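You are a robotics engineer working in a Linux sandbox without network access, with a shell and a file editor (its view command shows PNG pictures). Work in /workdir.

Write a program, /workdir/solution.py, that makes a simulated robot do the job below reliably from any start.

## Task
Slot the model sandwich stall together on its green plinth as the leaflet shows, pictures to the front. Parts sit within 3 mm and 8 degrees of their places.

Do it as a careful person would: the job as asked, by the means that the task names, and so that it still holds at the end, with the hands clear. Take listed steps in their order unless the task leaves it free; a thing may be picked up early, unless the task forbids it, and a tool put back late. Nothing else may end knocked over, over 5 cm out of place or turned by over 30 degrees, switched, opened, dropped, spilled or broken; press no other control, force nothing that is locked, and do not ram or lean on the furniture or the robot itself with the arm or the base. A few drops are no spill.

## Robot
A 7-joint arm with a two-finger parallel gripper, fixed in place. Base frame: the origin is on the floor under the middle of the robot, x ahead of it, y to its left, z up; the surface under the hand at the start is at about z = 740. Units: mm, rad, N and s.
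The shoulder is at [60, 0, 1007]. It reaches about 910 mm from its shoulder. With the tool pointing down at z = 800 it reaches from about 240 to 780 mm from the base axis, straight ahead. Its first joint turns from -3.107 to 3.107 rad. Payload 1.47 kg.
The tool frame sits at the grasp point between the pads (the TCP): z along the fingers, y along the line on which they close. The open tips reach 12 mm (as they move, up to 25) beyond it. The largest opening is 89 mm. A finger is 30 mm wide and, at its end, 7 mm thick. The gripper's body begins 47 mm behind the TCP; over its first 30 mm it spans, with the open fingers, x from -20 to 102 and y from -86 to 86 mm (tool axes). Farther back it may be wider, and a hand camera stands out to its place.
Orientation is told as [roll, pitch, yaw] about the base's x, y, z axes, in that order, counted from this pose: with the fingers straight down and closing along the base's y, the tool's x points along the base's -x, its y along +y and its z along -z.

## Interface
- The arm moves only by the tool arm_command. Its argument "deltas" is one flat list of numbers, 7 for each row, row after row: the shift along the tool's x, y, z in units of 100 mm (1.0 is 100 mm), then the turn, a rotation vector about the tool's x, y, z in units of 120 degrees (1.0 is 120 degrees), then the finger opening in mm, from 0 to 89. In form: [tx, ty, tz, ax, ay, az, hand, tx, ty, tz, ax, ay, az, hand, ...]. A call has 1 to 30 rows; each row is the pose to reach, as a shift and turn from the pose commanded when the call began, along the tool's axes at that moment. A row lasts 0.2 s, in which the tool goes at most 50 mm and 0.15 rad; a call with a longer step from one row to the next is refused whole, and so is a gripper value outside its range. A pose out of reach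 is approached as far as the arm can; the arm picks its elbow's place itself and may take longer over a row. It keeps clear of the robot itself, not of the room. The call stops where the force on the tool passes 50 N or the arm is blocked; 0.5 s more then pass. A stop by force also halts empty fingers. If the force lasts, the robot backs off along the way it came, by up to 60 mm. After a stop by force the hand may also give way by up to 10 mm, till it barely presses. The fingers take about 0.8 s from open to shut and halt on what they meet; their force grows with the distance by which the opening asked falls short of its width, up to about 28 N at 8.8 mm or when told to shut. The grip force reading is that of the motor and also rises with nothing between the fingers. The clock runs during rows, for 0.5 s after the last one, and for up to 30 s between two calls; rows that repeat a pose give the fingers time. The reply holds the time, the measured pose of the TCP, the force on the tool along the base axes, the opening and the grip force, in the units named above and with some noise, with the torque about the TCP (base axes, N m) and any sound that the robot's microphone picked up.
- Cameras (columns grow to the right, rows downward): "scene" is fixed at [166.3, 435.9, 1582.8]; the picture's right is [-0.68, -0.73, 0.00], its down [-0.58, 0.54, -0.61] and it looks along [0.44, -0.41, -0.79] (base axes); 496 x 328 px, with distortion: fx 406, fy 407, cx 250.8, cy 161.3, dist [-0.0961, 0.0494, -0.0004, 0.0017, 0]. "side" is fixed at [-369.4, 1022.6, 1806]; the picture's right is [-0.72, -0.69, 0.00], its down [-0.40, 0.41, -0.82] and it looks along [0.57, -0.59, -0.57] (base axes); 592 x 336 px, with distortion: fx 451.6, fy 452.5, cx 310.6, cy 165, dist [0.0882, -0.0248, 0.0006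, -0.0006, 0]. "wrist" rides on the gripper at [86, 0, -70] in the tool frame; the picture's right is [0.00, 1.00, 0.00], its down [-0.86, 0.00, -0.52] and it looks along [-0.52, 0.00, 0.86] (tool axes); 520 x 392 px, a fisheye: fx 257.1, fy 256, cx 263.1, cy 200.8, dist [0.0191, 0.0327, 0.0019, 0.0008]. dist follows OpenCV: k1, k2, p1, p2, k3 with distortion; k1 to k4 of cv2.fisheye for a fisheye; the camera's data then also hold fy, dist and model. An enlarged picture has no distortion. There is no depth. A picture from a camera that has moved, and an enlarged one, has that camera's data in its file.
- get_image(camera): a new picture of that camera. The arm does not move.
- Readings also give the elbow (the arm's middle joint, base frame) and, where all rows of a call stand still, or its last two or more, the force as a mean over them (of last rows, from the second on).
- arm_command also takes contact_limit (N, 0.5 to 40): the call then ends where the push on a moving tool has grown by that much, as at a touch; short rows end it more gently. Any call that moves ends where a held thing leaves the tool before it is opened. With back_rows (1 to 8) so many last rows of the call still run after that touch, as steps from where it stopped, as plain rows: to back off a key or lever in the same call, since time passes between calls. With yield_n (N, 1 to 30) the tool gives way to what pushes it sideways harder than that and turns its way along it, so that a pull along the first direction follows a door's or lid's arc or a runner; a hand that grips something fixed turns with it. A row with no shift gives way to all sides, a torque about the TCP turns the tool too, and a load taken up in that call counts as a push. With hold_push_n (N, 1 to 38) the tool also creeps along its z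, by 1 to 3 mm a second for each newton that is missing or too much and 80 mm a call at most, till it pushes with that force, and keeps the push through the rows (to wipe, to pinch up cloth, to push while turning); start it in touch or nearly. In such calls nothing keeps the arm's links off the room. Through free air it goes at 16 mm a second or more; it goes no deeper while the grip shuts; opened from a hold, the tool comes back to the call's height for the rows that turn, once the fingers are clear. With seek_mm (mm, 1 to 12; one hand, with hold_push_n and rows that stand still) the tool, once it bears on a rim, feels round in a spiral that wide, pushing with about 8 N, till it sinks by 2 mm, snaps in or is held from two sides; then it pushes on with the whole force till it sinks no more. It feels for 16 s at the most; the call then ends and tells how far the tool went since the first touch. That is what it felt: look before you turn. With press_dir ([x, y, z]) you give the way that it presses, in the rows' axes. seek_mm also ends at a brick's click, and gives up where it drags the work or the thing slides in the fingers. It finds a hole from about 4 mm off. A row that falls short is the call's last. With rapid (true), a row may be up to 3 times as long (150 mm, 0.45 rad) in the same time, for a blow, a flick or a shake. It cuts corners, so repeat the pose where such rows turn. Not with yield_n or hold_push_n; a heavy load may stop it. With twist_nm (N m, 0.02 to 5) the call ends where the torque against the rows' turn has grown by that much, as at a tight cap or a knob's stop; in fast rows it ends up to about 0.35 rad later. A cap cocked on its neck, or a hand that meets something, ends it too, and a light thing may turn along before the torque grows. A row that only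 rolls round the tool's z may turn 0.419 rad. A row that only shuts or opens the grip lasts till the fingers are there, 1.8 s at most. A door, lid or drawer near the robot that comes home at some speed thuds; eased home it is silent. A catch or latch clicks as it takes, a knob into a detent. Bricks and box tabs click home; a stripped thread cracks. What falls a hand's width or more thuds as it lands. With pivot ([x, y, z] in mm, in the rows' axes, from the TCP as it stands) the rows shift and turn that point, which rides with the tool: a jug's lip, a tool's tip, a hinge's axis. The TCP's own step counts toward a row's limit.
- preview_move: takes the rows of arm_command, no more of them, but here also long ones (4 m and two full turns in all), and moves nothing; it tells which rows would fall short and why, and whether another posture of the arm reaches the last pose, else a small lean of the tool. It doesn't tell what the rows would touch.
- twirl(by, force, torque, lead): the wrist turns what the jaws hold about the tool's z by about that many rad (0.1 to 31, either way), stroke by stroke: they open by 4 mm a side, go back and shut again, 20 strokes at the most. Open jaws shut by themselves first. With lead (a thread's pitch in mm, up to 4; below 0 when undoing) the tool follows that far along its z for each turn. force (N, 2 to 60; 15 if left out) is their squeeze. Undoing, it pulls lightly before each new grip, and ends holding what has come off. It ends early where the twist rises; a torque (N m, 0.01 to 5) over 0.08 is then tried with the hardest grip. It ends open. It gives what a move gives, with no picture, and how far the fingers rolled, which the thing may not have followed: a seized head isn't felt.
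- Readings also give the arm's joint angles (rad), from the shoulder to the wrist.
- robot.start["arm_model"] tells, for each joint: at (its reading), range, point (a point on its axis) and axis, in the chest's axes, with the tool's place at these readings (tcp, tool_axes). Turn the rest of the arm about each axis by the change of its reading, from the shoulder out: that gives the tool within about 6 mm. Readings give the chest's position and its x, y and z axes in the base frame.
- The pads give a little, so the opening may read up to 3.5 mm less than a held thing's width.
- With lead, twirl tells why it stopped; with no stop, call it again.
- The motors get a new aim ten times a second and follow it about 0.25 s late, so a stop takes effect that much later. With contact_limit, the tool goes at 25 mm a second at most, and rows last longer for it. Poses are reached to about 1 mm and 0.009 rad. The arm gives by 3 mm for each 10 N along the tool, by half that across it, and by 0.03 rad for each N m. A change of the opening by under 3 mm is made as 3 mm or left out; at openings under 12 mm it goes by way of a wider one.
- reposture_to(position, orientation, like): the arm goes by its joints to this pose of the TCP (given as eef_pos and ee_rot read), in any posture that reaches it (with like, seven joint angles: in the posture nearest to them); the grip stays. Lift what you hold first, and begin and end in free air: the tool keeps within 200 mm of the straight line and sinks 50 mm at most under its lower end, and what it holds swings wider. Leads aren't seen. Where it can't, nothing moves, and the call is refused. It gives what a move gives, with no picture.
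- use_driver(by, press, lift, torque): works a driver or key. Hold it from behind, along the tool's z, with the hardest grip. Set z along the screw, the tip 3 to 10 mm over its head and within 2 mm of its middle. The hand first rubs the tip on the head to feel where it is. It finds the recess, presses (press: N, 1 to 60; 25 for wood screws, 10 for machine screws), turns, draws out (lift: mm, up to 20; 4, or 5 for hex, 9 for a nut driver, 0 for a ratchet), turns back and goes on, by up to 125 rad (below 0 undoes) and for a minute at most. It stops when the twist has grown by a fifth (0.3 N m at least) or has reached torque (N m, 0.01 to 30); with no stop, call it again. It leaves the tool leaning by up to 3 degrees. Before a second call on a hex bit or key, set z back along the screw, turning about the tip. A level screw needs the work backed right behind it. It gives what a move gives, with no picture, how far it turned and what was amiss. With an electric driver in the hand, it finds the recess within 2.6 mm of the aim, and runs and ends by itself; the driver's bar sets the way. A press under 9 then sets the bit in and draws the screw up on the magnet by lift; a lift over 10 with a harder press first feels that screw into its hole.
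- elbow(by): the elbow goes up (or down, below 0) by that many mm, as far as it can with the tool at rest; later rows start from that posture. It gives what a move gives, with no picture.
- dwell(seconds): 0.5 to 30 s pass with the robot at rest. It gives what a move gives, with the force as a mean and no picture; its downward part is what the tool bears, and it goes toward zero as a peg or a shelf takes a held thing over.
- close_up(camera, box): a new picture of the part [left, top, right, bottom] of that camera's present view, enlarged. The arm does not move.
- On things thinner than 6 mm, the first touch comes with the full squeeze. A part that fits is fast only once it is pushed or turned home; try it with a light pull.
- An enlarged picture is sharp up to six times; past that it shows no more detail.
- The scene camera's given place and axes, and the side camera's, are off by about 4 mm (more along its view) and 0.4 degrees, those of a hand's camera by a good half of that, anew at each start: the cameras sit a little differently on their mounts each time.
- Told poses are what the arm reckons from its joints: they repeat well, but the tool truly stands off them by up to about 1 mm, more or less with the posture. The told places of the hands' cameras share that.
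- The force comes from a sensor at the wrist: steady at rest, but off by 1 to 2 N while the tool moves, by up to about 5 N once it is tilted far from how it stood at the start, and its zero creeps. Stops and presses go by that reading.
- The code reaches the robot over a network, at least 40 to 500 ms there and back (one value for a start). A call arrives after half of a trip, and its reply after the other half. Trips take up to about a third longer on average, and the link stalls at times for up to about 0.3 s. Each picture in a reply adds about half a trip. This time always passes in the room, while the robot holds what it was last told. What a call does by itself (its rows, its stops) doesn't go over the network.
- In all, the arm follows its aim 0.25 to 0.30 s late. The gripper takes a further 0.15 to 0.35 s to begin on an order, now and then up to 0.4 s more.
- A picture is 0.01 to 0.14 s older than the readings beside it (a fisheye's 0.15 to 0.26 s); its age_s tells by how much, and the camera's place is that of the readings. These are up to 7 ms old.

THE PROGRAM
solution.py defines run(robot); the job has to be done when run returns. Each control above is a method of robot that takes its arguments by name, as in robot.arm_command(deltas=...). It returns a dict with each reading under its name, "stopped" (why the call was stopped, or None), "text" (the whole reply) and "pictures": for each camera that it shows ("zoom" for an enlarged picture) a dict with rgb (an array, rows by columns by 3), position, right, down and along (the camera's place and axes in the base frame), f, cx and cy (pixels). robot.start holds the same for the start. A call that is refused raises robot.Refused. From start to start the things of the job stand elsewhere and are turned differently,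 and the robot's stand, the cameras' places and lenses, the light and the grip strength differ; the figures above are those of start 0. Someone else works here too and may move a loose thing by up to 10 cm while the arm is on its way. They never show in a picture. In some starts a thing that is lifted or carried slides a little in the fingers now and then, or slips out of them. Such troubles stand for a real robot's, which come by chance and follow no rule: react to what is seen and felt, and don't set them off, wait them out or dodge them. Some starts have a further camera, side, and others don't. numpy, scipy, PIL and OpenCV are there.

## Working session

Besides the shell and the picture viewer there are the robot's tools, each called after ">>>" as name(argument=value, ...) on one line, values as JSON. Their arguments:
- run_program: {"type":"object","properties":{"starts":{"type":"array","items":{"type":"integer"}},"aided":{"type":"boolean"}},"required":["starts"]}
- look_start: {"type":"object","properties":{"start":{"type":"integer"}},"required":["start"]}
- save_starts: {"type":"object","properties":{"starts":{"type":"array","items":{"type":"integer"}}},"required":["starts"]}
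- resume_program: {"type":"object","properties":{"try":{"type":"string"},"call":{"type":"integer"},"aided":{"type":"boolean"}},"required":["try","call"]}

Start 0 reads:
time: 0.0
eef_pos: [417.3, -199.4, 1031.4]
ee_rot: [0.0, 0.0, 0.0]
ft_force: [0.0, 0.0, 0.0]
moment: [0.0, 0.0, 0.0]
finger_gap: 88.8
grip_force: 0.0
joint angles: [-0.674, -0.236, 0.148, 2.101, 0.037, 1.276, 2.601]
elbow: [51.2, 17.0, 1303.9]
chest position: [0.1, -0.1, 1006.9]
chest axes: [[1.0, 0.0, 0.0], [0.0, 1.0, 0.0], [0.0, 0.0, 1.0]]
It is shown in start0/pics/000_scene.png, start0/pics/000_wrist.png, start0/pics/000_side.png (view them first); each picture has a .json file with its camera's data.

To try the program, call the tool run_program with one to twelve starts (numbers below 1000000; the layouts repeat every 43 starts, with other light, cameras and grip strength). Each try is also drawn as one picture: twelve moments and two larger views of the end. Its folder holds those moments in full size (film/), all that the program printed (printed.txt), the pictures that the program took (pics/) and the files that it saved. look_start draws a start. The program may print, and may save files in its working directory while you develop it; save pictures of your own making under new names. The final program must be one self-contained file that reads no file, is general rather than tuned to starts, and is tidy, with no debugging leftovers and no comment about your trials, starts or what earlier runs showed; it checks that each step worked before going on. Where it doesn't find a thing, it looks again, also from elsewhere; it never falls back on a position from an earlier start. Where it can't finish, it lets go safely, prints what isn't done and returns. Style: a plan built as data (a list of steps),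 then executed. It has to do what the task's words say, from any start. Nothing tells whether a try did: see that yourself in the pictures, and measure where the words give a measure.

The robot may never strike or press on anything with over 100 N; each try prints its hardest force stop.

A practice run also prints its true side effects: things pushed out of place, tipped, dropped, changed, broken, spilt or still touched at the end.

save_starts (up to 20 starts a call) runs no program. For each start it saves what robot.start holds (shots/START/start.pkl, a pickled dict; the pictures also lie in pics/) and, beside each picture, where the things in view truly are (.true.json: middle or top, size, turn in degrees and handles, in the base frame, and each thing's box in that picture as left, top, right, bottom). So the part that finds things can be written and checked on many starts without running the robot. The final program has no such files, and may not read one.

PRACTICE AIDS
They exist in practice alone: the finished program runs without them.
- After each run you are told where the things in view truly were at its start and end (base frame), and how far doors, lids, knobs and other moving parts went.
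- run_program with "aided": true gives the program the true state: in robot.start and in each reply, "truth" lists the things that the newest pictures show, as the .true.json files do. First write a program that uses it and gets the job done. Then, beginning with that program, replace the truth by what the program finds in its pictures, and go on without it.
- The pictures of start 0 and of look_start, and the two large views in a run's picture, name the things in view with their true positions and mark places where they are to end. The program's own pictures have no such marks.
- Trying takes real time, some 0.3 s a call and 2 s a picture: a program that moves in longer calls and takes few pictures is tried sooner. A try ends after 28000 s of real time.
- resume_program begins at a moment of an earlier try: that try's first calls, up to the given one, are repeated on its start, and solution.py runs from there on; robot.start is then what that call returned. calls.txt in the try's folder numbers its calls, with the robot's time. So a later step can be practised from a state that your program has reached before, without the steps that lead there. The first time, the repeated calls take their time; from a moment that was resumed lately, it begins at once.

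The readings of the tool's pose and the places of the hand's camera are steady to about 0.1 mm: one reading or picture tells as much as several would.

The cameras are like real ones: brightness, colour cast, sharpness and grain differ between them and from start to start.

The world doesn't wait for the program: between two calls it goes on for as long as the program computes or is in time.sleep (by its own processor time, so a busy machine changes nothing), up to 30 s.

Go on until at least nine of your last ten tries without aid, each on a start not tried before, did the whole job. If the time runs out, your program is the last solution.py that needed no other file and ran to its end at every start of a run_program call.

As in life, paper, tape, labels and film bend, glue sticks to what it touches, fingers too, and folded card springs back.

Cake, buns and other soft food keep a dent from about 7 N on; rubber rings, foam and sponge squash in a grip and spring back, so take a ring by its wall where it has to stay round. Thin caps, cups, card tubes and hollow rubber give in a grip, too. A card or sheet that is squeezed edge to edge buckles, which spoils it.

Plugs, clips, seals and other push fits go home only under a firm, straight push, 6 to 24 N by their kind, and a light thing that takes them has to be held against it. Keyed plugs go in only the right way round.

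```bash
cd /workdir; ls -laR . | head -50; cat start0/pics/*.json; nproc; free -g; python3 -V; pip list 2>/dev/null
```

```text
.:
total 16
drwxr-xr-x  4 agent agent 4096 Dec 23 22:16 .
drwxr-xr-x 22 root  root  4096 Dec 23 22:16 ..
drwxr-xr-x  2 agent agent 4096 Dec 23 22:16 pics
drwxr-xr-x  3 agent agent 4096 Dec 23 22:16 start0

./pics:
total 8
drwxr-xr-x 2 agent agent 4096 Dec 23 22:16 .
drwxr-xr-x 4 agent agent 4096 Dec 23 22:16 ..

./start0:
total 12
drwxr-xr-x 3 agent agent 4096 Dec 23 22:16 .
drwxr-xr-x 4 agent agent 4096 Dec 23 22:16 ..
drwxr-xr-x 2 agent agent 4096 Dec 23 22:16 pics

./start0/pics:
total 904
drwxr-xr-x 2 agent agent   4096 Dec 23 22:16 .
drwxr-xr-x 3 agent agent   4096 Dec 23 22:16 ..
-rw-r--r-- 1 agent agent    276 Jan  1  1970 000_scene.json
-rw-r--r-- 1 agent agent 279520 Jan  1  1970 000_scene.png
-rw-r--r-- 1 agent agent    276 Jan  1  1970 000_side.json
-rw-r--r-- 1 agent agent 301253 Jan  1  1970 000_side.png
-rw-r--r-- 1 agent agent    267 Jan  1  1970 000_wrist.json
-rw-r--r-- 1 agent agent 316478 Jan  1  1970 000_wrist.png
{"position": [166.3, 435.9, 1582.8], "right": [-0.6803, -0.7329, 0.0], "down": [-0.5825, 0.5407, -0.6069], "along": [0.4448, -0.4129, -0.7948], "f": 406.0, "cx": 250.8, "cy": 161.3, "fy": 407.0, "dist": [-0.0961, 0.0494, -0.0004, 0.0017, 0], "model": "radial", "age_s": 0.025}{"position": [-369.4, 1022.6, 1806.0], "right": [-0.7229, -0.691, 0.0], "down": [-0.3967, 0.415, -0.8188], "along": [0.5658, -0.5919, -0.5741], "f": 451.6, "cx": 310.6, "cy": 165.0, "fy": 452.5, "dist": [0.0882, -0.0248, 0.0006, -0.0006, 0], "model": "radial", "age_s": 0.049}{"position": [331.6, -199.5, 1101.6], "right": [-0.0004, 1.0, 0.0001], "down": [0.8559, 0.0003, 0.517], "along": [0.517, 0.0002, -0.8559], "f": 257.1, "cx": 263.1, "cy": 200.8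, "fy": 256.0, "dist": [0.0191, 0.0327, 0.0019, 0.0008], "model": "fisheye", "age_s": 0.184}2
               total        used        free      shared  buff/cache   available
Mem:               3           0           3           0           0           3
Swap:              0           0           0
Python 3.13.15
```

View /workdir/start0/pics/000_scene.png

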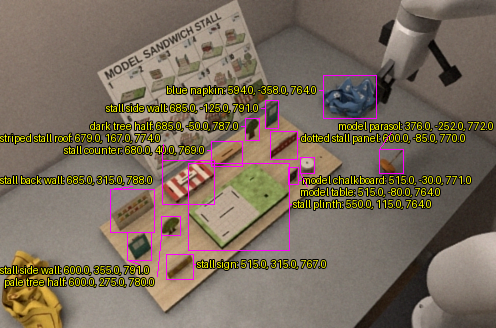

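View /workdir/start0/pics/000_wrist.png

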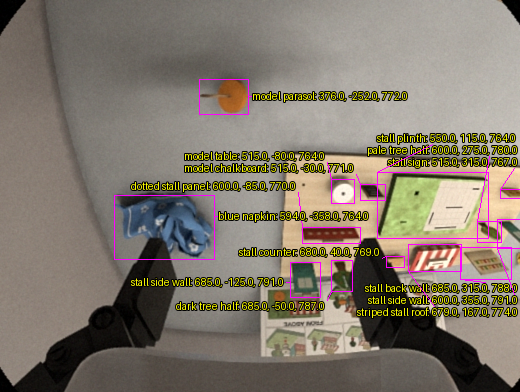

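View /workdir/start0/pics/000_side.png

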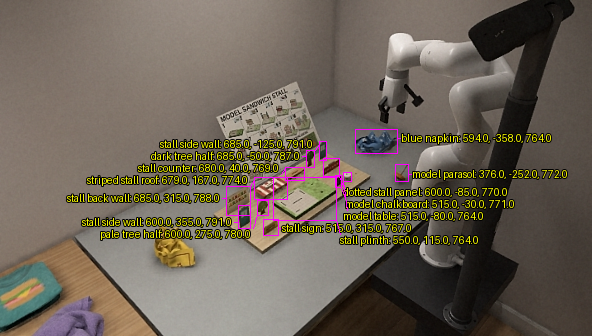

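>>> save_starts(starts=[0,1,2,3,4,5,6,7,8,9,10,11,12,13,14,15,16,17,18,19])

```text
shots/0: start.pkl, pics/000_scene.true.json, pics/000_wrist.true.json, pics/000_side.true.json
shots/1: start.pkl, pics/000_scene.true.json, pics/000_wrist.true.json, pics/000_side.true.json
shots/2: start.pkl, pics/000_scene.true.json, pics/000_wrist.true.json, pics/000_side.true.json
shots/3: start.pkl, pics/000_scene.true.json, pics/000_wrist.true.json, pics/000_side.true.json
shots/4: start.pkl, pics/000_scene.true.json, pics/000_wrist.true.json, pics/000_side.true.json
shots/5: start.pkl, pics/000_scene.true.json, pics/000_wrist.true.json, pics/000_side.true.json
shots/6: start.pkl, pics/000_scene.true.json, pics/000_wrist.true.json, pics/000_side.true.json
shots/7: start.pkl, pics/000_scene.true.json, pics/000_wrist.true.json, pics/000_side.true.json
shots/8: start.pkl, pics/000_scene.true.json, pics/000_wrist.true.json, pics/000_side.true.json
shots/9: start.pkl, pics/000_scene.true.json, pics/000_wrist.true.json, pics/000_side.true.json
shots/10: start.pkl, pics/000_scene.true.json, pics/000_wrist.true.json, pics/000_side.true.json
shots/11: start.pkl, pics/000_scene.true.json, pics/000_wrist.true.json, pics/000_side.true.json
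shots/12: start.pkl, pics/000_scene.true.json, pics/000_wrist.true.json, pics/000_side.true.json
shots/13: start.pkl, pics/000_scene.true.json, pics/000_wrist.true.json, pics/000_side.true.json
shots/14: start.pkl, pics/000_scene.true.json, pics/000_wrist.true.json, pics/000_side.true.json
shots/15: start.pkl, pics/000_scene.true.json, pics/000_wrist.true.json, pics/000_side.true.json
shots/16: start.pkl, pics/000_scene.true.json, pics/000_wrist.true.json, pics/000_side.true.json
shots/17: start.pkl, pics/000_scene.true.json, pics/000_wrist.true.json, pics/000_side.true.json
shots/18: start.pkl, pics/000_scene.true.json, pics/000_wrist.true.json, pics/000_side.true.json
shots/19: start.pkl, pics/000_scene.true.json, pics/000_wrist.true.json, pics/000_side.true.json
```

>>> look_start(start=1)

```text
time: 0.0
eef_pos: [379.6, 96.8, 1076.4]
ee_rot: [0.002, -0.002, 0.002]
ft_force: [0.0, 0.0, 0.0]
moment: [0.0, 0.0, 0.0]
finger_gap: 88.9
grip_force: 0.0
joint angles: [1.192, -0.66, -0.634, 2.173, -0.372, 1.531, -2.459]
elbow: [35.0, -146.9, 1264.1]
chest position: [-0.0, -0.1, 1007.0]
chest axes: [[1.0, 0.0004, 0.0], [-0.0004, 1.0, 0.0], [0.0, 0.0, 1.0]]
pictures: runs/002_start1/pics/000_scene.png, runs/002_start1/pics/000_wrist.png, runs/002_start1/pics/000_side.png
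```

```bash
cd /workdir; ls -R shots/0 runs; cat shots/0/pics/000_scene.true.json; echo; python3 -c "
import pickle
s=pickle.load(open('shots/0/start.pkl','rb'))
for k,v in s.items():
    if k!='pictures': print(k,':',v)
for k,v in s['pictures'].items(): print(k,{a:(b if a!='rgb' else b.shape) for a,b in v.items()})
"
```

```text
runs:
002_start1

runs/002_start1:
pics

runs/002_start1/pics:
000_scene.json
000_scene.png
000_side.json
000_side.png
000_wrist.json
000_wrist.png

shots/0:
pics
start.pkl

shots/0/pics:
000_scene.json
000_scene.png
000_scene.true.json
000_side.json
000_side.png
000_side.true.json
000_wrist.json
000_wrist.png
000_wrist.true.json
{"time_s": 0.0, "things": [{"name": "stall back wall", "centre": [685.0, 315.0, 788.0], "size": [96.0, 3.0, 84.0], "yaw": -90.0, "tilt": 0, "foot_top_z": [746.0, 830.0], "box": [110, 189, 154, 232]}, {"name": "stall side wall", "centre": [600.0, 355.0, 791.0], "size": [42.0, 3.0, 90.0], "yaw": -90.0, "tilt": 0, "foot_top_z": [746.0, 836.0], "box": [127, 232, 151, 260]}, {"name": "stall side wall", "centre": [685.0, -125.0, 791.0], "size": [42.0, 3.0, 90.0], "yaw": -90.0, "tilt": 0, "foot_top_z": [746.0, 836.0], "box": [265, 100, 278, 128]}, {"name": "dotted stall panel", "centre": [600.0, -85.0, 770.0], "size": [96.0, 3.0, 48.0], "yaw": -90.0, "tilt": 0, "foot_top_z": [746.0, 794.0], "box": [270, 131, 297, 159]}, {"name": "model chalkboard", "centre": [515.0, -30.0, 771.0], "size": [28.0, 3.0, 50.0], "yaw": -90.0, "tilt": 0, "foot_top_z": [746.0, 796.0], "box": [288, 167, 298, 184]}, {"name": "dark tree half", "centre": [685.0, -50.0, 787.0], "size": [48.0, 3.0, 81.0], "yaw": -90.0, "tilt": 0, "foot_top_z": [746.0, 827.0], "box": [245, 118, 259, 140]}, {"name": "stall counter", "centre": [680.0, 40.0, 769.0], "size":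 [86.0, 24.0, 6.0], "yaw": -90.0, "tilt": 0, "foot_top_z": [766.0, 772.0], "box": [211, 141, 242, 166]}, {"name": "striped stall roof", "centre": [679.0, 167.0, 774.0], "size": [116.0, 58.0, 22.0], "yaw": -90.0, "tilt": 0, "foot_top_z": [763.0, 785.0], "box": [162, 160, 214, 204]}, {"name": "stall sign", "centre": [515.0, 315.0, 767.0], "size": [62.0, 3.0, 42.0], "yaw": -90.0, "tilt": 0, "foot_top_z": [746.0, 788.0], "box": [166, 254, 193, 279]}, {"name": "pale tree half", "centre": [600.0, 275.0, 780.0], "size": [48.0, 3.0, 72.0], "yaw": -90.0, "tilt": 0, "foot_top_z": [744.0, 816.0], "box": [161, 216, 180, 235]}, {"name": "model table", "centre": [515.0, -80.0, 764.0], "size": [34.0, 34.0, 37.0], "yaw": -90.0, "tilt": 0, "foot_top_z": [746.0, 783.0], "box": [300, 157, 314, 173]}, {"name": "model parasol", "centre": [376.0, -252.0, 772.0], "size": [46.0, 46.0, 77.0], "yaw": 0.0, "tilt": 144, "foot_top_z": [724.0, 820.0], "box": [379, 149, 403, 173]}, {"name": "blue napkin", "centre": [594.0, -358.0, 764.0], "corners": [[547.0, -322.0, 749.0], [542.0, -460.0, 773.0], [655.0, -418.0, 779.0], [666.0, -316.0, 765.0]], "top_z": 798.0, "own_corners": [[649.0, -301.0, 779.0], [585.0, -311.0, 753.0], [542.0, -460.0, 773.0], [672.0, -385.0, 754.0]], "lies_open": 0.25, "box": [323, 75, 376, 118]}, {"name": "stall plinth", "centre": [550.0, 115.0, 764.0], "size": [210.0, 120.0, 16.0], "yaw": -90.0, "tilt": 0, "foot_top_z": [756.0, 772.0], "box": [188, 163, 289, 250]}]}
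stopped : None
text : time: 0.0
eef_pos: [417.3, -199.4, 1031.4]
ee_rot: [0.0, 0.0, 0.0]
ft_force: [0.0, 0.0, 0.0]
moment: [0.0, 0.0, 0.0]
finger_gap: 88.8
grip_force: 0.0
joint angles: [-0.674, -0.236, 0.148, 2.101, 0.037, 1.276, 2.601]
elbow: [51.2, 17.0, 1303.9]
chest position: [0.1, -0.1, 1006.9]
chest axes: [[1.0, 0.0, 0.0], [0.0, 1.0, 0.0], [0.0, 0.0, 1.0]]
time : 0.0
eef_pos : [417.3, -199.4, 1031.4]
ee_rot : [0.0, 0.0, 0.0]
ft_force : [0.0, 0.0, 0.0]
moment : [0.0, 0.0, 0.0]
finger_gap : 88.8
grip_force : 0.0
joint angles : [-0.674, -0.236, 0.148, 2.101, 0.037, 1.276, 2.601]
elbow : [51.2, 17.0, 1303.9]
chest position : [0.1, -0.1, 1006.9]
chest axes : [[1.0, 0.0, 0.0], [0.0, 1.0, 0.0], [0.0, 0.0, 1.0]]
arm_model : {'at': [-0.67422, -0.23632, 0.14835, 2.10068, 0.03648, 1.27618, 2.60072], 'range': [[-3.05433, 3.05433], [-2.02458, 2.05949], [-3.05433, 3.05433], [-0.05236, 3.15905], [-3.05433, 3.05433], [-1.65806, 3.10669], [-3.05433, 3.05433]], 'point': [[60.0, 0.0, 0.0], [60.0, 0.0, 0.0], [6.4, 42.8, 284.9], [50.7, 17.4, 297.0], [352.4, -160.4, 271.2], [352.4, -160.4, 271.2], [417.5, -199.5, 174.2]], 'axis': [[0.0, 0.0, 1.0], [0.6243, 0.7812, 0.0], [-0.1829, 0.1462, 0.9722], [0.5052, 0.8623, -0.0346], [0.8202, -0.4922, -0.2915], [0.5147, 0.8574, 0.0003], [-0.0008, 0.0009, -1.0]], 'slides': [False, False, False, False, False, False, False], 'tcp': [417.4, -199.3, 24.4], 'tool_axes': [[-1.0, -0.0003, 0.0008], [-0.0003, 1.0, 0.0009], [-0.0008, 0.0009, -1.0]]}
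scene {'position': array([ 166.3,  435.9, 1582.8]), 'right': array([-0.6803, -0.7329,  0.    ]), 'down': array([-0.5825,  0.5407, -0.6069]), 'along': array([ 0.4448, -0.4129, -0.7948]), 'f': 406.0, 'cx': 250.8, 'cy': 161.3, 'fy': 407.0, 'dist': array([-0.0961,  0.0494, -0.0004,  0.0017,  0.    ]), 'model': 'radial', 'age_s': 0.025, 'rgb': (328, 496, 3)}
wrist {'position': array([ 331.6, -199.5, 1101.6]), 'right': array([-4.e-04,  1.e+00,  1.e-04]), 'down': array([8.559e-01, 3.000e-04, 5.170e-01]), 'along': array([ 5.170e-01,  2.000e-04, -8.559e-01]), 'f': 257.1, 'cx': 263.1, 'cy': 200.8, 'fy': 256.0, 'dist': array([0.0191, 0.0327, 0.0019, 0.0008]), 'model': 'fisheye', 'age_s': 0.184, 'rgb': (392, 520, 3)}
side {'position': array([-369.4, 1022.6, 1806. ]), 'right': array([-0.7229, -0.691 ,  0.    ]), 'down': array([-0.3967,  0.415 , -0.8188]), 'along': array([ 0.5658, -0.5919, -0.5741]), 'f': 451.6, 'cx': 310.6, 'cy': 165.0, 'fy': 452.5, 'dist': array([ 0.0882, -0.0248,  0.0006, -0.0006,  0.    ]), 'model': 'radial', 'age_s': 0.049, 'rgb': (336, 592, 3)}
```

View /workdir/runs/002_start1/pics/000_scene.png

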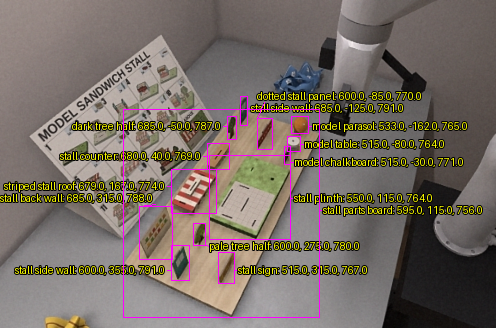

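View /workdir/runs/002_start1/pics/000_wrist.png

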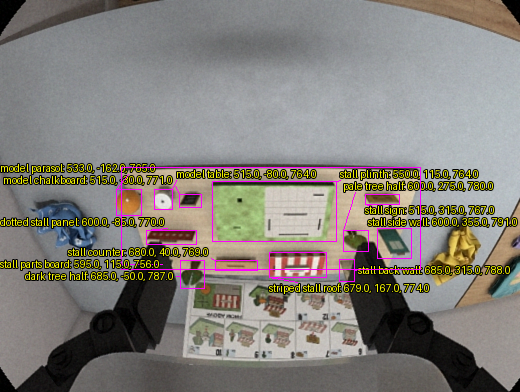

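```bash
cd /workdir; cat > tru.py <<'E'
import json,glob,sys
def truth(s):
    out={}
    for f in glob.glob(f'shots/{s}/pics/*.true.json'):
        for t in json.load(open(f))['things']:
            out[(t['name'],tuple(t.get('centre',[])))]=t
    return [out[k] for k in sorted(out)]
if __name__=='__main__':
    for s in map(int,sys.argv[1:]):
        print('--',s)
        for t in truth(s):
            print('  ',t['name'],t.get('centre'),t.get('size'),t.get('yaw'),t.get('tilt'),t.get('foot_top_z'),{k:v for k,v in t.items() if k not in('name','centre','size','yaw','tilt','foot_top_z','box','corners','own_corners')})
E
python3 tru.py 1 2 3 4 5 6
```

```text
-- 1
   dark tree half [685.0, -50.0, 787.0] [48.0, 3.0, 81.0] -90.0 0 [746.0, 827.0] {}
   dotted stall panel [600.0, -85.0, 770.0] [96.0, 3.0, 48.0] -90.0 0 [746.0, 794.0] {}
   model chalkboard [515.0, -30.0, 771.0] [28.0, 3.0, 50.0] -90.0 0 [746.0, 796.0] {}
   model parasol [533.0, -162.0, 765.0] [46.0, 46.0, 77.0] -16.0 51 [720.0, 809.0] {}
   model table [515.0, -80.0, 764.0] [34.0, 34.0, 37.0] -90.0 0 [746.0, 783.0] {}
   pale tree half [600.0, 275.0, 780.0] [48.0, 3.0, 72.0] -90.0 0 [744.0, 816.0] {}
   stall back wall [685.0, 315.0, 788.0] [96.0, 3.0, 84.0] -90.0 0 [746.0, 830.0] {}
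   stall counter [680.0, 40.0, 769.0] [86.0, 24.0, 6.0] -90.0 0 [766.0, 772.0] {}
   stall parts board [595.0, 115.0, 756.0] [560.0, 260.0, 32.0] -90.0 0 [740.0, 772.0] {}
   stall plinth [550.0, 115.0, 764.0] [210.0, 120.0, 16.0] -90.0 0 [756.0, 772.0] {}
   stall side wall [600.0, 355.0, 791.0] [42.0, 3.0, 90.0] -90.0 0 [746.0, 836.0] {}
   stall side wall [685.0, -125.0, 791.0] [42.0, 3.0, 90.0] -90.0 0 [746.0, 836.0] {}
   stall sign [515.0, 315.0, 767.0] [62.0, 3.0, 42.0] -90.0 0 [746.0, 788.0] {}
   striped stall roof [679.0, 167.0, 774.0] [116.0, 58.0, 22.0] -90.0 0 [763.0, 785.0] {}
-- 2
   blue napkin [594.0, -408.0, 764.0] None None None None {'top_z': 798.0, 'lies_open': 0.25}
   dark tree half [685.0, -100.0, 787.0] [48.0, 3.0, 81.0] -90.0 0 [746.0, 827.0] {}
   dotted stall panel [600.0, -135.0, 770.0] [96.0, 3.0, 48.0] -90.0 0 [746.0, 794.0] {}
   model chalkboard [515.0, -80.0, 771.0] [28.0, 3.0, 50.0] -90.0 0 [746.0, 796.0] {}
   model parasol [515.0, -188.0, 783.0] [46.0, 46.0, 77.0] -90.0 1 [743.0, 822.0] {}
   model table [515.0, -130.0, 764.0] [34.0, 34.0, 37.0] -90.0 0 [746.0, 783.0] {}
   pale tree half [600.0, 225.0, 780.0] [48.0, 3.0, 72.0] -90.0 0 [744.0, 816.0] {}
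   stall back wall [685.0, 265.0, 788.0] [96.0, 3.0, 84.0] -90.0 0 [746.0, 830.0] {}
   stall counter [680.0, -10.0, 769.0] [86.0, 24.0, 6.0] -90.0 0 [766.0, 772.0] {}
   stall plinth [550.0, 65.0, 764.0] [210.0, 120.0, 16.0] -90.0 0 [756.0, 772.0] {}
   stall side wall [600.0, 305.0, 791.0] [42.0, 3.0, 90.0] -90.0 0 [746.0, 836.0] {}
   stall side wall [685.0, -175.0, 791.0] [42.0, 3.0, 90.0] -90.0 0 [746.0, 836.0] {}
   stall sign [515.0, 265.0, 767.0] [62.0, 3.0, 42.0] -90.0 0 [746.0, 788.0] {}
   striped stall roof [679.0, 117.0, 774.0] [116.0, 58.0, 22.0] -90.0 0 [763.0, 785.0] {}
-- 3
   dark tree half [735.0, 0.0, 787.0] [48.0, 3.0, 81.0] -90.0 0 [746.0, 827.0] {}
   dotted stall panel [650.0, -35.0, 770.0] [96.0, 3.0, 48.0] -90.0 0 [746.0, 794.0] {}
   model chalkboard [565.0, 20.0, 771.0] [28.0, 3.0, 50.0] -90.0 0 [746.0, 796.0] {}
   model parasol [529.0, -113.0, 765.0] [46.0, 46.0, 77.0] 29.0 51 [715.0, 814.0] {}
   model table [565.0, -30.0, 764.0] [34.0, 34.0, 37.0] -90.0 0 [746.0, 783.0] {}
   pale tree half [650.0, 325.0, 780.0] [48.0, 3.0, 72.0] -90.0 0 [744.0, 816.0] {}
   stall back wall [735.0, 365.0, 788.0] [96.0, 3.0, 84.0] -90.0 0 [746.0, 830.0] {}
   stall counter [730.0, 90.0, 769.0] [86.0, 24.0, 6.0] -90.0 0 [766.0, 772.0] {}
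   stall parts board [645.0, 165.0, 756.0] [560.0, 260.0, 32.0] -90.0 0 [740.0, 772.0] {}
   stall plinth [600.0, 165.0, 764.0] [210.0, 120.0, 16.0] -90.0 0 [756.0, 772.0] {}
   stall side wall [650.0, 405.0, 791.0] [42.0, 3.0, 90.0] -90.0 0 [746.0, 836.0] {}
   stall side wall [735.0, -75.0, 791.0] [42.0, 3.0, 90.0] -90.0 0 [746.0, 836.0] {}
   stall sign [565.0, 365.0, 767.0] [62.0, 3.0, 42.0] -90.0 0 [746.0, 788.0] {}
   striped stall roof [729.0, 217.0, 774.0] [116.0, 58.0, 22.0] -90.0 0 [763.0, 785.0] {}
-- 4
   dark tree half [685.0, -150.0, 787.0] [48.0, 3.0, 81.0] -90.0 0 [746.0, 827.0] {}
   dotted stall panel [600.0, -185.0, 770.0] [96.0, 3.0, 48.0] -90.0 0 [746.0, 794.0] {}
   model chalkboard [515.0, -130.0, 771.0] [28.0, 3.0, 50.0] -90.0 0 [746.0, 796.0] {}
   model parasol [515.0, -238.0, 783.0] [46.0, 46.0, 77.0] -90.0 1 [743.0, 822.0] {}
   model table [515.0, -180.0, 764.0] [34.0, 34.0, 37.0] -90.0 0 [746.0, 783.0] {}
   pale tree half [600.0, 175.0, 780.0] [48.0, 3.0, 72.0] -90.0 0 [744.0, 816.0] {}
   stall back wall [685.0, 215.0, 788.0] [96.0, 3.0, 84.0] -90.0 0 [746.0, 830.0] {}
   stall counter [680.0, -60.0, 769.0] [86.0, 24.0, 6.0] -90.0 0 [766.0, 772.0] {}
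   stall side wall [600.0, 255.0, 791.0] [42.0, 3.0, 90.0] -90.0 0 [746.0, 836.0] {}
   stall side wall [685.0, -225.0, 791.0] [42.0, 3.0, 90.0] -90.0 0 [746.0, 836.0] {}
   stall sign [515.0, 215.0, 767.0] [62.0, 3.0, 42.0] -90.0 0 [746.0, 788.0] {}
   striped stall roof [679.0, 67.0, 774.0] [116.0, 58.0, 22.0] -90.0 0 [763.0, 785.0] {}
-- 5
   dark tree half [735.0, -50.0, 787.0] [48.0, 3.0, 81.0] -90.0 0 [746.0, 827.0] {}
   dotted stall panel [650.0, -85.0, 770.0] [96.0, 3.0, 48.0] -90.0 0 [746.0, 794.0] {}
   model chalkboard [565.0, -30.0, 771.0] [28.0, 3.0, 50.0] -90.0 0 [746.0, 796.0] {}
   model parasol [363.0, -148.0, 772.0] [46.0, 46.0, 77.0] 111.0 144 [723.0, 821.0] {}
   model table [565.0, -80.0, 764.0] [34.0, 34.0, 37.0] -90.0 0 [746.0, 783.0] {}
   pale tree half [650.0, 275.0, 780.0] [48.0, 3.0, 72.0] -90.0 0 [744.0, 816.0] {}
   stall back wall [735.0, 315.0, 788.0] [96.0, 3.0, 84.0] -90.0 0 [746.0, 830.0] {}
   stall counter [730.0, 40.0, 769.0] [86.0, 24.0, 6.0] -90.0 0 [766.0, 772.0] {}
   stall parts board [645.0, 115.0, 756.0] [560.0, 260.0, 32.0] -90.0 0 [740.0, 772.0] {}
   stall plinth [600.0, 115.0, 764.0] [210.0, 120.0, 16.0] -90.0 0 [756.0, 772.0] {}
   stall side wall [650.0, 355.0, 791.0] [42.0, 3.0, 90.0] -90.0 0 [746.0, 836.0] {}
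   stall side wall [735.0, -125.0, 791.0] [42.0, 3.0, 90.0] -90.0 0 [746.0, 836.0] {}
   stall sign [565.0, 315.0, 767.0] [62.0, 3.0, 42.0] -90.0 0 [746.0, 788.0] {}
   striped stall roof [729.0, 167.0, 774.0] [116.0, 58.0, 22.0] -90.0 0 [763.0, 785.0] {}
-- 6
   dark tree half [735.0, -50.0, 787.0] [48.0, 3.0, 81.0] -90.0 0 [746.0, 827.0] {}
   dotted stall panel [650.0, -85.0, 770.0] [96.0, 3.0, 48.0] -90.0 0 [746.0, 794.0] {}
   model chalkboard [565.0, -30.0, 771.0] [28.0, 3.0, 50.0] -90.0 0 [746.0, 796.0] {}
   model parasol [416.0, -155.0, 772.0] [46.0, 46.0, 77.0] -158.0 144 [723.0, 821.0] {}
   model table [565.0, -80.0, 764.0] [34.0, 34.0, 37.0] -90.0 0 [746.0, 783.0] {}
   pale tree half [650.0, 275.0, 780.0] [48.0, 3.0, 72.0] -90.0 0 [744.0, 816.0] {}
   stall back wall [735.0, 315.0, 788.0] [96.0, 3.0, 84.0] -90.0 0 [746.0, 830.0] {}
   stall counter [730.0, 40.0, 769.0] [86.0, 24.0, 6.0] -90.0 0 [766.0, 772.0] {}
   stall parts board [645.0, 115.0, 756.0] [560.0, 260.0, 32.0] -90.0 0 [740.0, 772.0] {}
   stall plinth [600.0, 115.0, 764.0] [210.0, 120.0, 16.0] -90.0 0 [756.0, 772.0] {}
   stall side wall [650.0, 355.0, 791.0] [42.0, 3.0, 90.0] -90.0 0 [746.0, 836.0] {}
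   stall side wall [735.0, -125.0, 791.0] [42.0, 3.0, 90.0] -90.0 0 [746.0, 836.0] {}
   stall sign [565.0, 315.0, 767.0] [62.0, 3.0, 42.0] -90.0 0 [746.0, 788.0] {}
   striped stall roof [729.0, 167.0, 774.0] [116.0, 58.0, 22.0] -90.0 0 [763.0, 785.0] {}
```

```bash
cd /workdir; python3 -c "
import pickle,numpy as np,cv2
ims=[]
for s in range(20):
    d=pickle.load(open(f'shots/{s}/start.pkl','rb'))
    print(s,d['eef_pos'],d['ee_rot'],d['chest position'],{k:(v['rgb'].shape,v['position'],v['f'],v['model']) for k,v in d['pictures'].items()})
    im=cv2.resize(d['pictures']['scene']['rgb'],(496,328))
    ims.append(im)
M=np.vstack([np.hstack(ims[i*4:i*4+4]) for i in range(5)])
cv2.imwrite('m.png',M[:,:,::-1])
"
```

```text
0 [417.3, -199.4, 1031.4] [0.0, 0.0, 0.0] [0.1, -0.1, 1006.9] {'scene': ((328, 496, 3), array([ 166.3,  435.9, 1582.8]), 406.0, 'radial'), 'wrist': ((392, 520, 3), array([ 331.6, -199.5, 1101.6]), 257.1, 'fisheye'), 'side': ((336, 592, 3), array([-369.4, 1022.6, 1806. ]), 451.6, 'radial')}
1 [379.6, 96.8, 1076.4] [0.002, -0.002, 0.002] [-0.0, -0.1, 1007.0] {'scene': ((328, 496, 3), array([ 325.2,  610. , 1495.6]), 374.7, 'radial'), 'wrist': ((392, 520, 3), array([ 293.6,   96.6, 1146.7]), 257.1, 'fisheye'), 'side': ((336, 592, 3), array([  36.9, -393.3, 1325.9]), 426.8, 'radial')}
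2 [407.1, -220.1, 1052.2] [0.0, 0.0, 0.0] [0.1, -0.1, 1006.8] {'scene': ((328, 496, 3), array([ 252.7,  551.9, 1464.1]), 386.3, 'radial'), 'wrist': ((392, 520, 3), array([ 321.6, -219.9, 1122.5]), 257.1, 'fisheye'), 'side': ((336, 592, 3), array([ -74.4, 1132.6, 1831.2]), 451.6, 'radial')}
3 [430.3, 61.7, 998.1] [0.0, 0.0, 0.0] [0.1, -0.1, 1006.9] {'scene': ((328, 496, 3), array([ 435.1,  578.4, 1569.6]), 364.2, 'radial'), 'wrist': ((392, 520, 3), array([ 344.3,   61.8, 1068.6]), 257.1, 'fisheye'), 'side': ((336, 592, 3), array([ 371.8, -288.9, 1569.6]), 341.8, 'radial')}
4 [391.0, 363.3, 1088.9] [0.0, 0.002, 0.002] [-0.0, -0.1, 1007.1] {'scene': ((328, 496, 3), array([ 215.8, -374.5, 1569.1]), 355.4, 'radial'), 'wrist': ((392, 520, 3), array([ 305.8,  363.7, 1159.4]), 257.1, 'fisheye'), 'side': ((336, 592, 3), array([ 725.7,  784.8, 1836.4]), 451.6, 'radial')}
5 [450.5, 104.2, 1013.7] [0.0, 0.002, 0.004] [-0.1, 0.1, 1007.0] {'scene': ((328, 496, 3), array([ 375.4,  735.5, 1438.3]), 405.8, 'radial'), 'wrist': ((392, 520, 3), array([ 364.8,  103.7, 1084.4]), 257.1, 'fisheye'), 'side': ((336, 592, 3), array([-229.3, 1087.6, 1887.4]), 451.6, 'radial')}
6 [431.9, 231.4, 1022.9] [0.0, 0.0, 0.002] [-0.1, 0.0, 1006.9] {'scene': ((328, 496, 3), array([ 332.7, -396.7, 1530.9]), 298.9, 'radial'), 'wrist': ((392, 520, 3), array([ 346.3,  231.4, 1093.3]), 257.1, 'fisheye'), 'side': ((336, 592, 3), array([ 423.8,  525.8, 1592.5]), 425.8, 'radial')}
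7 [397.1, -121.6, 1082.1] [0.0, 0.0, 0.002] [-0.0, 0.1, 1007.1] {'scene': ((328, 496, 3), array([ 279.5,  642.3, 1442.2]), 383.9, 'radial'), 'wrist': ((392, 520, 3), array([ 311.6, -121.7, 1152.6]), 257.1, 'fisheye'), 'side': ((336, 592, 3), array([  47. , 1224.6, 1859. ]), 451.6, 'radial')}
8 [215.1, 284.9, 1067.0] [0.0, 0.0, 0.0] [0.0, -0.0, 1007.1] {'scene': ((328, 496, 3), array([ 304.5,  635.4, 1500.6]), 388.7, 'radial'), 'wrist': ((392, 520, 3), array([ 129.9,  284.9, 1137.3]), 257.1, 'fisheye'), 'side': ((336, 592, 3), array([  19.7, -350.3, 1500.7]), 377.0, 'radial')}
9 [524.5, -100.1, 1007.6] [0.0, -0.002, 0.0] [-0.1, -0.1, 1007.0] {'scene': ((328, 496, 3), array([ 174.6,  842.7, 1647.4]), 406.0, 'radial'), 'wrist': ((392, 520, 3), array([ 438.7, -100.5, 1077.9]), 257.1, 'fisheye'), 'side': ((336, 592, 3), array([ 796.7,  622.4, 1435.3]), 400.1, 'radial')}
10 [418.9, -164.1, 1073.4] [0.002, 0.0, 0.004] [-0.1, 0.1, 1007.1] {'scene': ((328, 496, 3), array([ 152.2,  569. , 1326.3]), 406.0, 'radial'), 'wrist': ((392, 520, 3), array([ 333.1, -164.4, 1143.6]), 257.1, 'fisheye'), 'side': ((336, 592, 3), array([ -16.3,  772.4, 2141.5]), 451.6, 'radial')}
11 [440.9, 140.3, 1005.2] [0.0, 0.0, 0.0] [0.0, 0.1, 1007.1] {'scene': ((328, 496, 3), array([ 277.7, -489.5, 1456.7]), 345.4, 'radial'), 'wrist': ((392, 520, 3), array([ 355.3,  140.3, 1075.8]), 257.1, 'fisheye'), 'side': ((336, 592, 3), array([ 441.7,  571.9, 1456.7]), 408.6, 'radial')}
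12 [452.5, 283.5, 999.6] [0.0, 0.0, 0.002] [-0.2, 0.0, 1007.0] {'scene': ((328, 496, 3), array([ 504.5,  744.7, 1381.6]), 381.8, 'radial'), 'wrist': ((392, 520, 3), array([ 366.8,  283.6, 1070.2]), 257.1, 'fisheye'), 'side': ((336, 592, 3), array([-249.6, 1599.4, 2052.6]), 451.6, 'radial')}
13 [389.2, -47.5, 1048.5] [0.0, 0.0, 0.0] [0.1, 0.2, 1006.9] {'scene': ((328, 496, 3), array([ 197.4,  443.4, 1546. ]), 406.0, 'radial'), 'wrist': ((392, 520, 3), array([ 303.5,  -47.4, 1118.9]), 257.1, 'fisheye'), 'side': ((336, 592, 3), array([-181.4,  828.9, 2071.4]), 451.6, 'radial')}
14 [407.7, 345.0, 1048.9] [0.0, 0.0, 0.0] [-0.1, -0.0, 1006.9] {'scene': ((328, 496, 3), array([ 264.2, -314. , 1527.5]), 334.3, 'radial'), 'wrist': ((392, 520, 3), array([ 322. ,  344.9, 1119.2]), 257.1, 'fisheye'), 'side': ((336, 592, 3), array([ 642.9,  818.8, 1795. ]), 451.6, 'radial')}
15 [414.5, 63.8, 1081.1] [0.0, 0.0, 0.0] [0.0, -0.0, 1007.0] {'scene': ((328, 496, 3), array([ 212.1,  527.5, 1513.4]), 401.0, 'radial'), 'wrist': ((392, 520, 3), array([ 328.9,   63.7, 1151.5]), 257.1, 'fisheye'), 'side': ((336, 592, 3), array([ -86.2,  965.8, 2043.9]), 451.6, 'radial')}
16 [447.4, -117.0, 1082.9] [0.0, 0.0, 0.002] [0.0, -0.1, 1007.2] {'scene': ((328, 496, 3), array([ 250.1,  618.2, 1328.8]), 403.6, 'radial'), 'wrist': ((392, 520, 3), array([ 361.9, -117. , 1153.3]), 257.1, 'fisheye'), 'side': ((336, 592, 3), array([  74. , -486. , 1328.8]), 451.6, 'radial')}
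17 [388.0, 239.0, 1048.3] [0.0, 0.0, 0.002] [0.0, 0.1, 1007.1] {'scene': ((328, 496, 3), array([  83.2,  987.2, 1527.9]), 406.0, 'radial'), 'wrist': ((392, 520, 3), array([ 300.8,  238.9, 1117.8]), 257.1, 'fisheye'), 'side': ((336, 592, 3), array([ 190.4, -393.3, 1471.3]), 327.6, 'radial')}
18 [473.9, 57.9, 1004.2] [-0.002, 0.0, 0.002] [-0.2, -0.0, 1006.8] {'scene': ((328, 496, 3), array([ 304.9,  576.1, 1551.5]), 379.7, 'radial'), 'wrist': ((392, 520, 3), array([ 388.2,   58. , 1074.4]), 257.1, 'fisheye'), 'side': ((336, 592, 3), array([  92.7,  997.6, 2134.4]), 451.6, 'radial')}
19 [352.0, 148.1, 1044.8] [0.0, 0.0, 0.003] [-0.0, -0.0, 1006.9] {'scene': ((328, 496, 3), array([ 124.4,  838.5, 1608.9]), 406.0, 'radial'), 'wrist': ((392, 520, 3), array([ 266.7,  147.6, 1115.2]), 257.1, 'fisheye'), 'side': ((336, 592, 3), array([ 287.9, -344.6, 1572.7]), 334.6, 'radial')}
```

View /workdir/m.png

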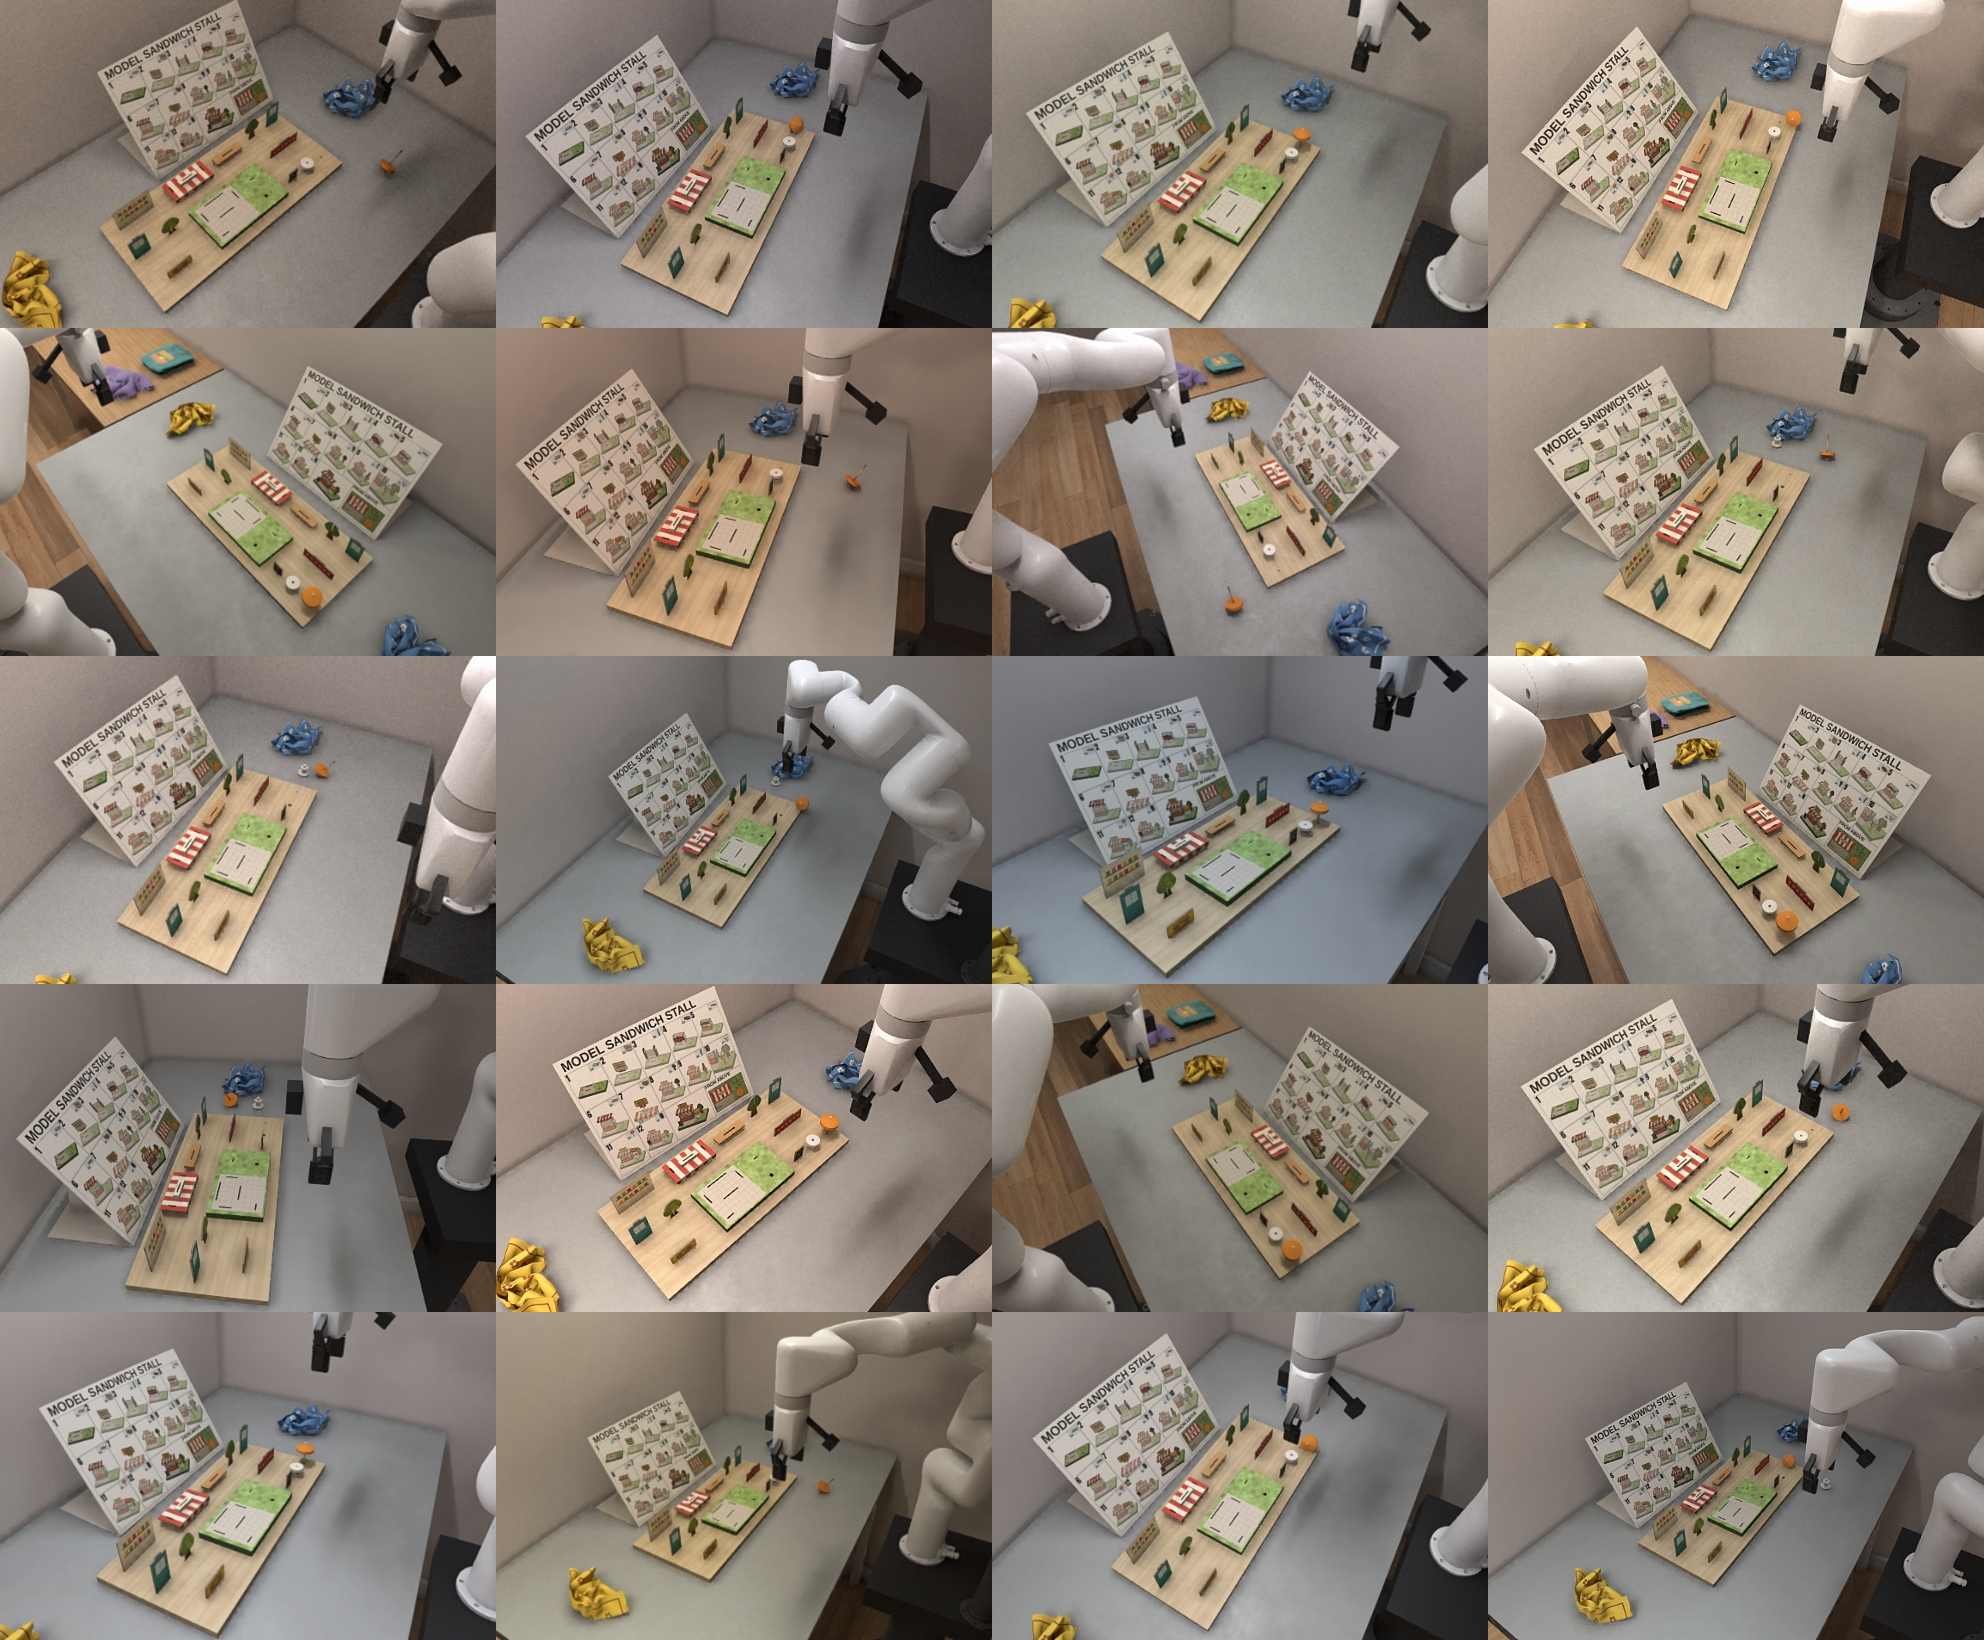

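>>> save_starts(starts=[20,21,22,23,24,25,26,27,28,29,30,31,32,33,34,35,36,37,38,39])

```text
shots/20: start.pkl, pics/000_scene.true.json, pics/000_wrist.true.json, pics/000_side.true.json
shots/21: start.pkl, pics/000_scene.true.json, pics/000_wrist.true.json, pics/000_side.true.json
shots/22: start.pkl, pics/000_scene.true.json, pics/000_wrist.true.json, pics/000_side.true.json
shots/23: start.pkl, pics/000_scene.true.json, pics/000_wrist.true.json, pics/000_side.true.json
shots/24: start.pkl, pics/000_scene.true.json, pics/000_wrist.true.json, pics/000_side.true.json
shots/25: start.pkl, pics/000_scene.true.json, pics/000_wrist.true.json, pics/000_side.true.json
shots/26: start.pkl, pics/000_scene.true.json, pics/000_wrist.true.json, pics/000_side.true.json
shots/27: start.pkl, pics/000_scene.true.json, pics/000_wrist.true.json, pics/000_side.true.json
shots/28: start.pkl, pics/000_scene.true.json, pics/000_wrist.true.json, pics/000_side.true.json
shots/29: start.pkl, pics/000_scene.true.json, pics/000_wrist.true.json, pics/000_side.true.json
shots/30: start.pkl, pics/000_scene.true.json, pics/000_wrist.true.json, pics/000_side.true.json
shots/31: start.pkl, pics/000_scene.true.json, pics/000_wrist.true.json, pics/000_side.true.json
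shots/32: start.pkl, pics/000_scene.true.json, pics/000_wrist.true.json, pics/000_side.true.json
shots/33: start.pkl, pics/000_scene.true.json, pics/000_wrist.true.json, pics/000_side.true.json
shots/34: start.pkl, pics/000_scene.true.json, pics/000_wrist.true.json, pics/000_side.true.json
shots/35: start.pkl, pics/000_scene.true.json, pics/000_wrist.true.json, pics/000_side.true.json
shots/36: start.pkl, pics/000_scene.true.json, pics/000_wrist.true.json, pics/000_side.true.json
shots/37: start.pkl, pics/000_scene.true.json, pics/000_wrist.true.json, pics/000_side.true.json
shots/38: start.pkl, pics/000_scene.true.json, pics/000_wrist.true.json, pics/000_side.true.json
shots/39: start.pkl, pics/000_scene.true.json, pics/000_wrist.true.json, pics/000_side.true.json
```

>>> save_starts(starts=[40,41,42,43,44,45,46,47,48,49,50,51,86,87,88,89,1000,1001,500000,500001])

```text
shots/40: start.pkl, pics/000_scene.true.json, pics/000_wrist.true.json, pics/000_side.true.json
shots/41: start.pkl, pics/000_scene.true.json, pics/000_wrist.true.json, pics/000_side.true.json
shots/42: start.pkl, pics/000_scene.true.json, pics/000_wrist.true.json, pics/000_side.true.json
shots/43: start.pkl, pics/000_scene.true.json, pics/000_wrist.true.json, pics/000_side.true.json
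shots/44: start.pkl, pics/000_scene.true.json, pics/000_wrist.true.json, pics/000_side.true.json
shots/45: start.pkl, pics/000_scene.true.json, pics/000_wrist.true.json, pics/000_side.true.json
shots/46: start.pkl, pics/000_scene.true.json, pics/000_wrist.true.json, pics/000_side.true.json
shots/47: start.pkl, pics/000_scene.true.json, pics/000_wrist.true.json, pics/000_side.true.json
shots/48: start.pkl, pics/000_scene.true.json, pics/000_wrist.true.json, pics/000_side.true.json
shots/49: start.pkl, pics/000_scene.true.json, pics/000_wrist.true.json, pics/000_side.true.json
shots/50: start.pkl, pics/000_scene.true.json, pics/000_wrist.true.json, pics/000_side.true.json
shots/51: start.pkl, pics/000_scene.true.json, pics/000_wrist.true.json, pics/000_side.true.json
shots/86: start.pkl, pics/000_scene.true.json, pics/000_wrist.true.json, pics/000_side.true.json
shots/87: start.pkl, pics/000_scene.true.json, pics/000_wrist.true.json, pics/000_side.true.json
shots/88: start.pkl, pics/000_scene.true.json, pics/000_wrist.true.json, pics/000_side.true.json
shots/89: start.pkl, pics/000_scene.true.json, pics/000_wrist.true.json, pics/000_side.true.json
shots/1000: start.pkl, pics/000_scene.true.json, pics/000_wrist.true.json, pics/000_side.true.json
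shots/1001: start.pkl, pics/000_scene.true.json, pics/000_wrist.true.json, pics/000_side.true.json
shots/500000: start.pkl, pics/000_scene.true.json, pics/000_wrist.true.json, pics/000_side.true.json
shots/500001: start.pkl, pics/000_scene.true.json, pics/000_wrist.true.json, pics/000_side.true.json
```

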